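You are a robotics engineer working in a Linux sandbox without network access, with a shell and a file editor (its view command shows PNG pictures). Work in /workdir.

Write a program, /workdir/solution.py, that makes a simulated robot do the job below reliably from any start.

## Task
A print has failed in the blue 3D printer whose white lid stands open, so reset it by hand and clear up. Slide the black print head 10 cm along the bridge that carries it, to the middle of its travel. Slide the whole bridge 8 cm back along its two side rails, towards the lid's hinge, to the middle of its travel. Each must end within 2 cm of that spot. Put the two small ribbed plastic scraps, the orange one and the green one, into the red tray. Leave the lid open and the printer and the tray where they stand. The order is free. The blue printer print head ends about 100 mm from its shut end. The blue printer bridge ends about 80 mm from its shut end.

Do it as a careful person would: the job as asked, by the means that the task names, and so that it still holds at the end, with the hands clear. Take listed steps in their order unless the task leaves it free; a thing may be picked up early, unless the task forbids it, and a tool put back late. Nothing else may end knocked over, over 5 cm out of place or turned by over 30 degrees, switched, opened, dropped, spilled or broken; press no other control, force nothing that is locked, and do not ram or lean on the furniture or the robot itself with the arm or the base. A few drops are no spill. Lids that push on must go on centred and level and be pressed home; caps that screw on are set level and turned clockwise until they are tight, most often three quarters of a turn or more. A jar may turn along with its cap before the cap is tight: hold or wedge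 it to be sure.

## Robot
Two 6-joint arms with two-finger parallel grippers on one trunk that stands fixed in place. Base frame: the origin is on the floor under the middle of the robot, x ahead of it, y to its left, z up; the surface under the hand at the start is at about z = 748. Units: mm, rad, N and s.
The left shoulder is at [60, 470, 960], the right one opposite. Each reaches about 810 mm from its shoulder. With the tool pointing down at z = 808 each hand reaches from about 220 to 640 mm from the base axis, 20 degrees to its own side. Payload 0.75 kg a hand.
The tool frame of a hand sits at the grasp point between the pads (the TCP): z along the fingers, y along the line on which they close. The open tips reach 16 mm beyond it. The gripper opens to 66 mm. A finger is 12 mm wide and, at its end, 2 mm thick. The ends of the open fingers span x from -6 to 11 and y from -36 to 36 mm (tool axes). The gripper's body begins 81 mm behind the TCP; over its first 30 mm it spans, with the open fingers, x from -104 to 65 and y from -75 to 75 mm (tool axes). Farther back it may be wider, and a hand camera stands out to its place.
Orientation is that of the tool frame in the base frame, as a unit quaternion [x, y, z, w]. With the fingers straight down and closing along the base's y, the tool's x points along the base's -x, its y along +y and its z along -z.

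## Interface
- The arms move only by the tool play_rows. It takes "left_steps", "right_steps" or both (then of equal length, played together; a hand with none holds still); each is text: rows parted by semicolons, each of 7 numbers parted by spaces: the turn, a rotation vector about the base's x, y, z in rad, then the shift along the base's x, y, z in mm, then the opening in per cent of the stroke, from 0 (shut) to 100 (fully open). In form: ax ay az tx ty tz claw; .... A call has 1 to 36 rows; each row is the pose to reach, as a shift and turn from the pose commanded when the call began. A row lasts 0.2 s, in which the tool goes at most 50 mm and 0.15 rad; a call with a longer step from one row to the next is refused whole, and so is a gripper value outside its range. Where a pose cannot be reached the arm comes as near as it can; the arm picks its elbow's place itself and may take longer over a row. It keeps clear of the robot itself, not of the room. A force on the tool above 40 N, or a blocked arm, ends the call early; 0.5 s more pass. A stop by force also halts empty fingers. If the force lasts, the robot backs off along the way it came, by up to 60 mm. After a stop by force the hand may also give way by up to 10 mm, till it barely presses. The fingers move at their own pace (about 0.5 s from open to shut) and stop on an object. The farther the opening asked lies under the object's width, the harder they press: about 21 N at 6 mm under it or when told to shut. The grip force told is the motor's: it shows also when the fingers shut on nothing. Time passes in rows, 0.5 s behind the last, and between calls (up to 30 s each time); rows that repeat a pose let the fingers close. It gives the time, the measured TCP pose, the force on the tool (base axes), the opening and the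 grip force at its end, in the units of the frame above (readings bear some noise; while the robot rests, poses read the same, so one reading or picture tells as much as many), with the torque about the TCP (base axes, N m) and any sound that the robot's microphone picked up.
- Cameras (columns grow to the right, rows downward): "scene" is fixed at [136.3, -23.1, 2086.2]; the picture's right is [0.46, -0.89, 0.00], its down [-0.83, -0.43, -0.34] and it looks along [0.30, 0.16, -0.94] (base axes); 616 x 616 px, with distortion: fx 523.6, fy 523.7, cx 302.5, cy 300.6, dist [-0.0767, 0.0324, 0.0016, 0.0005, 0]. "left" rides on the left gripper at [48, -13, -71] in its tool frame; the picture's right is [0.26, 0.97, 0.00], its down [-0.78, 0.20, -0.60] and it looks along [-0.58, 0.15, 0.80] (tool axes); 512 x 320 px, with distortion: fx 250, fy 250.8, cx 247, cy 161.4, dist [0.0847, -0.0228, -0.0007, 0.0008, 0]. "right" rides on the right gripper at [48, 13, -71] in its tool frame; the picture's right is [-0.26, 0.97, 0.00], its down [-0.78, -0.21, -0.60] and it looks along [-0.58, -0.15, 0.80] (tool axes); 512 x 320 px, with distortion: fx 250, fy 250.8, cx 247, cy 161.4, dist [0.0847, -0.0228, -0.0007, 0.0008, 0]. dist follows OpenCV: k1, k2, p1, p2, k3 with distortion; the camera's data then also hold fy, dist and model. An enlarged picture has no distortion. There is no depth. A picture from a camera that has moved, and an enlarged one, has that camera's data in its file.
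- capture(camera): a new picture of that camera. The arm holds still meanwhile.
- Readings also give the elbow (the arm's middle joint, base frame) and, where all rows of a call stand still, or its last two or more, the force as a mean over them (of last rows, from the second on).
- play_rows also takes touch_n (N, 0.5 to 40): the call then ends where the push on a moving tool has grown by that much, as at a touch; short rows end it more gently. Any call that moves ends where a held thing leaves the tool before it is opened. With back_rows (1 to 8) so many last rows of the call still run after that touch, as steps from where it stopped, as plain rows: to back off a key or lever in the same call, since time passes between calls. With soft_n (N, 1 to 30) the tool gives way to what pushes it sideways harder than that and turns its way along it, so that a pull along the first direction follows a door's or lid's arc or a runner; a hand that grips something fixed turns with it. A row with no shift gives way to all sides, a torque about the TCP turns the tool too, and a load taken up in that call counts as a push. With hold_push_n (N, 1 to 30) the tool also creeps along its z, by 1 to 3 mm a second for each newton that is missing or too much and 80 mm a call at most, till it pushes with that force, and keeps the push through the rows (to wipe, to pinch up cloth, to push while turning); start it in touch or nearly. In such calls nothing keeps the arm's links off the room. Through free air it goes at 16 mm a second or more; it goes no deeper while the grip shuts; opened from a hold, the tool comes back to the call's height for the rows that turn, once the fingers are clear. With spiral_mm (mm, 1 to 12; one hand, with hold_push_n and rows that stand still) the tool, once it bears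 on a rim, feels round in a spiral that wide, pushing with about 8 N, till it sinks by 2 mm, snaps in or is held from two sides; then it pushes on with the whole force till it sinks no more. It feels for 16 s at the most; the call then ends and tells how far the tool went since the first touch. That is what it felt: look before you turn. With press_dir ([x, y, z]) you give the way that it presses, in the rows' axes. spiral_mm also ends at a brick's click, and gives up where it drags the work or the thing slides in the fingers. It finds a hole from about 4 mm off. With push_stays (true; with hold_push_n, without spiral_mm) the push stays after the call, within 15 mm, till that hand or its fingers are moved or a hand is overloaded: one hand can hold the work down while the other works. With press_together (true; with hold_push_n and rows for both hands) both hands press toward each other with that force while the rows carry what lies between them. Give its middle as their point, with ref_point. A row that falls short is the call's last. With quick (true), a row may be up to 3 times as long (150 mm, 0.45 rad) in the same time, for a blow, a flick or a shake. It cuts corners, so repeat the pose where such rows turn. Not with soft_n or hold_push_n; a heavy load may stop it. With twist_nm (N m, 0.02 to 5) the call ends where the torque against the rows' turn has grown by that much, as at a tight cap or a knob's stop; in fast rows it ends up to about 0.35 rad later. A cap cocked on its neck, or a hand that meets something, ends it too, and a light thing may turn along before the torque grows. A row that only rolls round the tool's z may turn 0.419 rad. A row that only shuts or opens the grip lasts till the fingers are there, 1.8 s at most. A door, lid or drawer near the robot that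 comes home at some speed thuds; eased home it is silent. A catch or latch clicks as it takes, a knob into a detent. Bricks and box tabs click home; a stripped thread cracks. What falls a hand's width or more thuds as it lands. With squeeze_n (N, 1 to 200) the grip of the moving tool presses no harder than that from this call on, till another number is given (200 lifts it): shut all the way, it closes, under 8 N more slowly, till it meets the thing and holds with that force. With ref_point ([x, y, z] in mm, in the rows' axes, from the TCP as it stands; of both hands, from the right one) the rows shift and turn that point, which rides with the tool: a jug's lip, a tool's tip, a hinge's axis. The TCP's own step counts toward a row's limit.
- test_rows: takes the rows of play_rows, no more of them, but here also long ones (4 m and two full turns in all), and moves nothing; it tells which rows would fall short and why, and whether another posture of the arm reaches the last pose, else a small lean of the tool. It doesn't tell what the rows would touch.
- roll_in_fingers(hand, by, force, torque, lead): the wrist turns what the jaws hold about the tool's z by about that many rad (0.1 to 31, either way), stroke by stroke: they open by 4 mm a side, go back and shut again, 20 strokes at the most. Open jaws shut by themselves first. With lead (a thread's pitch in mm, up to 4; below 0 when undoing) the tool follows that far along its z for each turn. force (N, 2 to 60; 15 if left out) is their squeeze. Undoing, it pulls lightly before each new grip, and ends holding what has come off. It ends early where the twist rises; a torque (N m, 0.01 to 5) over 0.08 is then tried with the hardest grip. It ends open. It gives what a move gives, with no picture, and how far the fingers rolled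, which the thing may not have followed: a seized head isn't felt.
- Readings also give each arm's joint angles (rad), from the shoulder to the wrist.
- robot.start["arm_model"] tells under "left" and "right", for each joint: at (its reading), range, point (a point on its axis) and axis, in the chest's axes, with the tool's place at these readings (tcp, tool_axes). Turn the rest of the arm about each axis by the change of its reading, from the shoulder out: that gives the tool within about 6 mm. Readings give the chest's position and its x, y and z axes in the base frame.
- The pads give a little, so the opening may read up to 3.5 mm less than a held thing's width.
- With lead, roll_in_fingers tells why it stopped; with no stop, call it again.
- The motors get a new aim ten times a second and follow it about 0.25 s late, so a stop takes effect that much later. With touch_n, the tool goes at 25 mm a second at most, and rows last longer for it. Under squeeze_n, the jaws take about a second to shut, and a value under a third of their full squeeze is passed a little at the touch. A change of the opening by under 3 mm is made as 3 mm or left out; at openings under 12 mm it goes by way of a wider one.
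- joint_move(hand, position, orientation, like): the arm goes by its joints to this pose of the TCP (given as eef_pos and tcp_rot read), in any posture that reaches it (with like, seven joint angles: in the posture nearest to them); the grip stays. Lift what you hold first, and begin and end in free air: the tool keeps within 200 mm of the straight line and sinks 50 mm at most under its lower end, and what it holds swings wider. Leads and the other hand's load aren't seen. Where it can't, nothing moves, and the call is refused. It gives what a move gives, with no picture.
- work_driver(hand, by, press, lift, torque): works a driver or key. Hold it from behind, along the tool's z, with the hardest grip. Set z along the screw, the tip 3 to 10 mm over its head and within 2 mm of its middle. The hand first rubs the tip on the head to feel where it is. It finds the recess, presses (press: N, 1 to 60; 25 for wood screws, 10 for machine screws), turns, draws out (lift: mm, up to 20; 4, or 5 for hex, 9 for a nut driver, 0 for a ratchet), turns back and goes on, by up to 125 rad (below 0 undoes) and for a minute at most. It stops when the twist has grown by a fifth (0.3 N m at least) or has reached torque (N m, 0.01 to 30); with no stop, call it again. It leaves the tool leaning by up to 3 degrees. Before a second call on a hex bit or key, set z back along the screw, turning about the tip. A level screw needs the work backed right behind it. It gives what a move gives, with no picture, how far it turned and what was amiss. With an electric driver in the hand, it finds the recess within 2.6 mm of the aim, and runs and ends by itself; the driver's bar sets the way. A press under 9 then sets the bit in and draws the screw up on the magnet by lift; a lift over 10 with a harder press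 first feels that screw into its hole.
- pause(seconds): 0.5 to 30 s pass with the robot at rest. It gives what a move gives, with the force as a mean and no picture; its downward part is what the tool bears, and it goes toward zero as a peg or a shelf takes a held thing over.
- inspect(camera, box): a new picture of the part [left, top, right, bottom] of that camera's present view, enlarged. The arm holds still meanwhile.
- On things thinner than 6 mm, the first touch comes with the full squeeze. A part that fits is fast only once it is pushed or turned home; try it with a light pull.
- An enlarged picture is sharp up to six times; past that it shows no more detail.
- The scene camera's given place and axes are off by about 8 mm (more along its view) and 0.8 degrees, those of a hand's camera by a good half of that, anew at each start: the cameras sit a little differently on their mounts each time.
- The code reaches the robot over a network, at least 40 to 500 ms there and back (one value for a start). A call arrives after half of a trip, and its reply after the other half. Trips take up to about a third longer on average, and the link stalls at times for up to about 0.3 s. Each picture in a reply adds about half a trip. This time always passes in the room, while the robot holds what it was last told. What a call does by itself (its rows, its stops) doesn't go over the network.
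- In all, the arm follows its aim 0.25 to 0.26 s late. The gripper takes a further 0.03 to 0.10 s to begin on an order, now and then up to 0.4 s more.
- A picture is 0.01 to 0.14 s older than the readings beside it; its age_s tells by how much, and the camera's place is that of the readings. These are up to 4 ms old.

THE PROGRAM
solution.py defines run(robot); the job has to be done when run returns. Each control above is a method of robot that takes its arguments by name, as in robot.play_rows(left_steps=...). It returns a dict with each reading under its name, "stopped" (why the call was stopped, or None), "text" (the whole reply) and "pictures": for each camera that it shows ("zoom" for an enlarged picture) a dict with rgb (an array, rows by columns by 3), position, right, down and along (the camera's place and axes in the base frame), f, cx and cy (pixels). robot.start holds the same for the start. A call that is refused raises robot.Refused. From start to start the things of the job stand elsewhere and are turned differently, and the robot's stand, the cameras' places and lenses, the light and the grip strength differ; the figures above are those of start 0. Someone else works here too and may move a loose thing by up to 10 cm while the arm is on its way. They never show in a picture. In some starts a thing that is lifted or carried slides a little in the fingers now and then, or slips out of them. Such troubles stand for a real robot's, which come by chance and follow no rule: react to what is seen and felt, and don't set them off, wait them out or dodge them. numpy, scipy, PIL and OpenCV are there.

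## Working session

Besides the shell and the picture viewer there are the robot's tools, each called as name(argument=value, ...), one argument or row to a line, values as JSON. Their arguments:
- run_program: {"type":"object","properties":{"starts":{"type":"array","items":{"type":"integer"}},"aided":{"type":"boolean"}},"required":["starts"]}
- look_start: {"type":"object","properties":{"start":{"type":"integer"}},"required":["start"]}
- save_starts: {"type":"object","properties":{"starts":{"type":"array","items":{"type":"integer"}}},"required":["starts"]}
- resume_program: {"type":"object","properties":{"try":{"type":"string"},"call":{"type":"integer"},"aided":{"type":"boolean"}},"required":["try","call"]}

Start 0 reads:
t: 0.0
left_eef_pos: [270.0, 320.7, 1206.6]
left_tcp_rot: [-0.001, 1.0, 0.003, -0.002]
left_force: [-0.4, 1.4, -1.4]
left_ft_torque: [0.04, 0.03, 0.01]
left_grip_width: 66.0
left_grip_force: 0.1
left_joint angles: [0.62, -0.215, 0.0, 1.299, -0.002, 2.066, 0.62]
left_elbow: [55.0, 473.0, 1265.9]
right_eef_pos: [300.0, -469.7, 1157.4]
right_tcp_rot: [0.002, 1.0, 0.001, -0.004]
right_force: [-0.1, 0.6, 0.4]
right_ft_torque: [-0.01, -0.01, -0.01]
right_grip_width: 66.0
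right_grip_force: 0.0
right_joint angles: [-0.002, -0.337, 0.0, 1.588, 0.002, 1.901, 0.002]
right_elbow: [16.9, -470.0, 1263.1]
chest position: [-0.0, 0.1, 960.0]
chest axes: [[1.0, 0.0, 0.0], [0.0, 1.0, 0.0], [0.0, 0.0, 1.0]]
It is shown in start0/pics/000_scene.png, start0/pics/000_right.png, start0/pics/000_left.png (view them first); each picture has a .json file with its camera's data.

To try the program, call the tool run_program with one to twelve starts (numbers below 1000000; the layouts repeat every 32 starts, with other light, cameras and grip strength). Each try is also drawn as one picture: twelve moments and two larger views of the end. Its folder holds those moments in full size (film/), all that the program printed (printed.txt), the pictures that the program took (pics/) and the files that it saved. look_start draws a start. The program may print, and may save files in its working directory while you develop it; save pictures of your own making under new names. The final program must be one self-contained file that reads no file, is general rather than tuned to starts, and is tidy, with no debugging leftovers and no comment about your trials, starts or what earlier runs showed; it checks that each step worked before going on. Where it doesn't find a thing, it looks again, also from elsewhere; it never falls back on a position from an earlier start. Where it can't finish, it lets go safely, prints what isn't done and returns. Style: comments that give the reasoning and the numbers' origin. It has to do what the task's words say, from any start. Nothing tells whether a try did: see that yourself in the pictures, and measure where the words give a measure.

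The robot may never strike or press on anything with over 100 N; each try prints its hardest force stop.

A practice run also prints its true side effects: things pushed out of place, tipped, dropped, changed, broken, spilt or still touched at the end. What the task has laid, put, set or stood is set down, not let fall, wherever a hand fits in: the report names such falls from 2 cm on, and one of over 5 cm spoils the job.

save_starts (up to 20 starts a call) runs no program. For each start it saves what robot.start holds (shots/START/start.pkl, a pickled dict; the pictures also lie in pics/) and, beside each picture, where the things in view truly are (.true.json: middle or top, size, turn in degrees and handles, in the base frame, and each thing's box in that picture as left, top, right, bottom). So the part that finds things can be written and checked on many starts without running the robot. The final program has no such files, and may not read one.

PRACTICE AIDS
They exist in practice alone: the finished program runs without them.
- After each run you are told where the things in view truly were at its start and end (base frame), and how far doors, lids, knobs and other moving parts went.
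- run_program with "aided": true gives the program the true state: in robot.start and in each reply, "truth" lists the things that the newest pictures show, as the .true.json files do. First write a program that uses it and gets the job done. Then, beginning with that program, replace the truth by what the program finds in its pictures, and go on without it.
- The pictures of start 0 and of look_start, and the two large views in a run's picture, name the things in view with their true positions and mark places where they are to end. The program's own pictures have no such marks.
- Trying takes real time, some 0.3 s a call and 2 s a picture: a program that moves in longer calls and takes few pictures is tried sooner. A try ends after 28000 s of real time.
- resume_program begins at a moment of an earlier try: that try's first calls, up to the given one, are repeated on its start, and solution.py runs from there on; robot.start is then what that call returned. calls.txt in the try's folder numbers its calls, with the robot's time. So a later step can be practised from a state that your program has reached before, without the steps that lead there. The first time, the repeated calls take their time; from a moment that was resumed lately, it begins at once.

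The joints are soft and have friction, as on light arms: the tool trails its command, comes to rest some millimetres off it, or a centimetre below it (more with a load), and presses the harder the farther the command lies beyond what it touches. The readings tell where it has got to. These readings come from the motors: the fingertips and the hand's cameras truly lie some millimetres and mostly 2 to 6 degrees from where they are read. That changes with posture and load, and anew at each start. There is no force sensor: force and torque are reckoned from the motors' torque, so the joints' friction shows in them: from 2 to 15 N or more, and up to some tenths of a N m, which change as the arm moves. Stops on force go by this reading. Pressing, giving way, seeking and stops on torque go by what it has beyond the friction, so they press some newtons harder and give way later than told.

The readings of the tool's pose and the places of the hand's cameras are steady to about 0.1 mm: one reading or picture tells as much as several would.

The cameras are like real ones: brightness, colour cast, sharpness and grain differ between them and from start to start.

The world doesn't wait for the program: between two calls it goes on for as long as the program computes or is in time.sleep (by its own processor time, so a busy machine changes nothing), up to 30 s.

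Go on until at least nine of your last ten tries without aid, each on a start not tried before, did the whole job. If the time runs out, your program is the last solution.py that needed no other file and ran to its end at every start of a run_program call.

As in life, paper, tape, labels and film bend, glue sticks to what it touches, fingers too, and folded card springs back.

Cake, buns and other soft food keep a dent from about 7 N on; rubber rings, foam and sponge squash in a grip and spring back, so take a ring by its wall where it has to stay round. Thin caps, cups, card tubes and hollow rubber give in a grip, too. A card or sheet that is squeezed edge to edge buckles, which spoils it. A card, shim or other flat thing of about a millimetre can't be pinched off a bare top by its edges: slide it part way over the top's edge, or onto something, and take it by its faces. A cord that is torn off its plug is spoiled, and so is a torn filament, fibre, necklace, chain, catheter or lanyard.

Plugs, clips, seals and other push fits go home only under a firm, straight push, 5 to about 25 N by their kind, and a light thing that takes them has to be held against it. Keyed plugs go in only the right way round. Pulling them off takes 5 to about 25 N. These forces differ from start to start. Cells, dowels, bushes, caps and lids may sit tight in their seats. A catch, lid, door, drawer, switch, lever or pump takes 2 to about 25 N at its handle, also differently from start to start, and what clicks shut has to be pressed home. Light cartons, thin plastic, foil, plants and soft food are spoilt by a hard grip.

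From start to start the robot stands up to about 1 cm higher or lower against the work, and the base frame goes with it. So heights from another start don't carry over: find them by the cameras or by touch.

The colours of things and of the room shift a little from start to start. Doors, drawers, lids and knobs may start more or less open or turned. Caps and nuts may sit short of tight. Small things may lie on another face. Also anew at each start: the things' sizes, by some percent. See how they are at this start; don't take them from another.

```bash
cd /workdir; ls -laR . | head -50; cat start0/pics/*.json; nproc; free -g; python3 -c "import cv2, numpy, scipy; print(cv2.__version__, numpy.__version__, scipy.__version__)"; python3 --version; pip list 2>/dev/null
```

```text
.:
total 16
drwxr-xr-x  4 agent agent 4096 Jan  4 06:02 .
drwxr-xr-x 22 root  root  4096 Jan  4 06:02 ..
drwxr-xr-x  2 agent agent 4096 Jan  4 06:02 pics
drwxr-xr-x  3 agent agent 4096 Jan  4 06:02 start0

./pics:
total 8
drwxr-xr-x 2 agent agent 4096 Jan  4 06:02 .
drwxr-xr-x 4 agent agent 4096 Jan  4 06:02 ..

./start0:
total 12
drwxr-xr-x 3 agent agent 4096 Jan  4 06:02 .
drwxr-xr-x 4 agent agent 4096 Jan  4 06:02 ..
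drwxr-xr-x 2 agent agent 4096 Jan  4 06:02 pics

./start0/pics:
total 1092
drwxr-xr-x 2 agent agent   4096 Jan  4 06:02 .
drwxr-xr-x 3 agent agent   4096 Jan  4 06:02 ..
-rw-r--r-- 1 agent agent    272 Jan  1  1970 000_left.json
-rw-r--r-- 1 agent agent 262969 Jan  1  1970 000_left.png
-rw-r--r-- 1 agent agent    275 Jan  1  1970 000_right.json
-rw-r--r-- 1 agent agent 233212 Jan  1  1970 000_right.png
-rw-r--r-- 1 agent agent    271 Jan  1  1970 000_scene.json
-rw-r--r-- 1 agent agent 597948 Jan  1  1970 000_scene.png
{"position": [221.6, 307.2, 1277.6], "right": [-0.2574, 0.9662, 0.008], "down": [0.7791, 0.2026, 0.5932], "along": [0.5715, 0.159, -0.805], "f": 250.0, "cx": 247.0, "cy": 161.4, "fy": 250.8, "dist": [0.0847, -0.0228, -0.0007, 0.0008, 0], "model": "radial", "age_s": 0.036}{"position": [252.9, -459.0, 1228.7], "right": [0.259, 0.9659, -0.0004], "down": [0.7803, -0.209, 0.5894], "along": [0.5692, -0.153, -0.8078], "f": 250.0, "cx": 247.0, "cy": 161.4, "fy": 250.8, "dist": [0.0847, -0.0228, -0.0007, 0.0008, 0], "model": "radial", "age_s": 0.039}{"position": [136.3, -23.1, 2086.2], "right": [0.4603, -0.8878, 0.0], "down": [-0.8345, -0.4327, -0.3413], "along": [0.303, 0.1571, -0.94], "f": 523.6, "cx": 302.5, "cy": 300.6, "fy": 523.7, "dist": [-0.0767, 0.0324, 0.0016, 0.0005, 0], "model": "radial", "age_s": 0.101}2
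               total        used        free      shared  buff/cache   available
Mem:               3           0           3           0           0           3
Swap:              0           0           0
4.12.0 2.3.5 1.16.1
Python 3.13.15
```

View /workdir/start0/pics/000_scene.png

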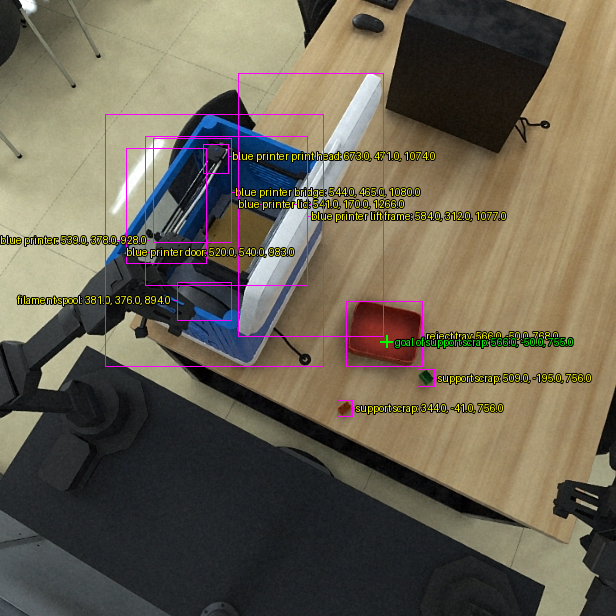

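View /workdir/start0/pics/000_left.png

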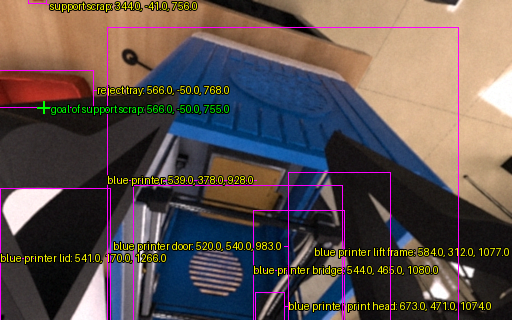

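View /workdir/start0/pics/000_right.png

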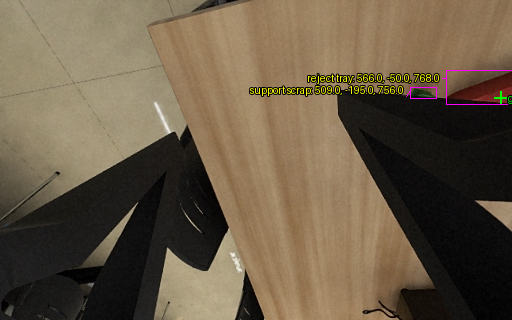

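save_starts(
  starts=[0,1,2,3,4,5,6,7,8,9,10,11,12,13,14,15],
)

```text
shots/0: start.pkl, pics/000_scene.true.json, pics/000_right.true.json, pics/000_left.true.json
shots/1: start.pkl, pics/000_scene.true.json, pics/000_right.true.json, pics/000_left.true.json
shots/2: start.pkl, pics/000_scene.true.json, pics/000_right.true.json, pics/000_left.true.json
shots/3: start.pkl, pics/000_scene.true.json, pics/000_right.true.json, pics/000_left.true.json
shots/4: start.pkl, pics/000_scene.true.json, pics/000_right.true.json, pics/000_left.true.json
shots/5: start.pkl, pics/000_scene.true.json, pics/000_right.true.json, pics/000_left.true.json
shots/6: start.pkl, pics/000_scene.true.json, pics/000_right.true.json, pics/000_left.true.json
shots/7: start.pkl, pics/000_scene.true.json, pics/000_right.true.json, pics/000_left.true.json
shots/8: start.pkl, pics/000_scene.true.json, pics/000_right.true.json, pics/000_left.true.json
shots/9: start.pkl, pics/000_scene.true.json, pics/000_right.true.json, pics/000_left.true.json
shots/10: start.pkl, pics/000_scene.true.json, pics/000_right.true.json, pics/000_left.true.json
shots/11: start.pkl, pics/000_scene.true.json, pics/000_right.true.json, pics/000_left.true.json
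shots/12: start.pkl, pics/000_scene.true.json, pics/000_right.true.json, pics/000_left.true.json
shots/13: start.pkl, pics/000_scene.true.json, pics/000_right.true.json, pics/000_left.true.json
shots/14: start.pkl, pics/000_scene.true.json, pics/000_right.true.json, pics/000_left.true.json
shots/15: start.pkl, pics/000_scene.true.json, pics/000_right.true.json, pics/000_left.true.json
```

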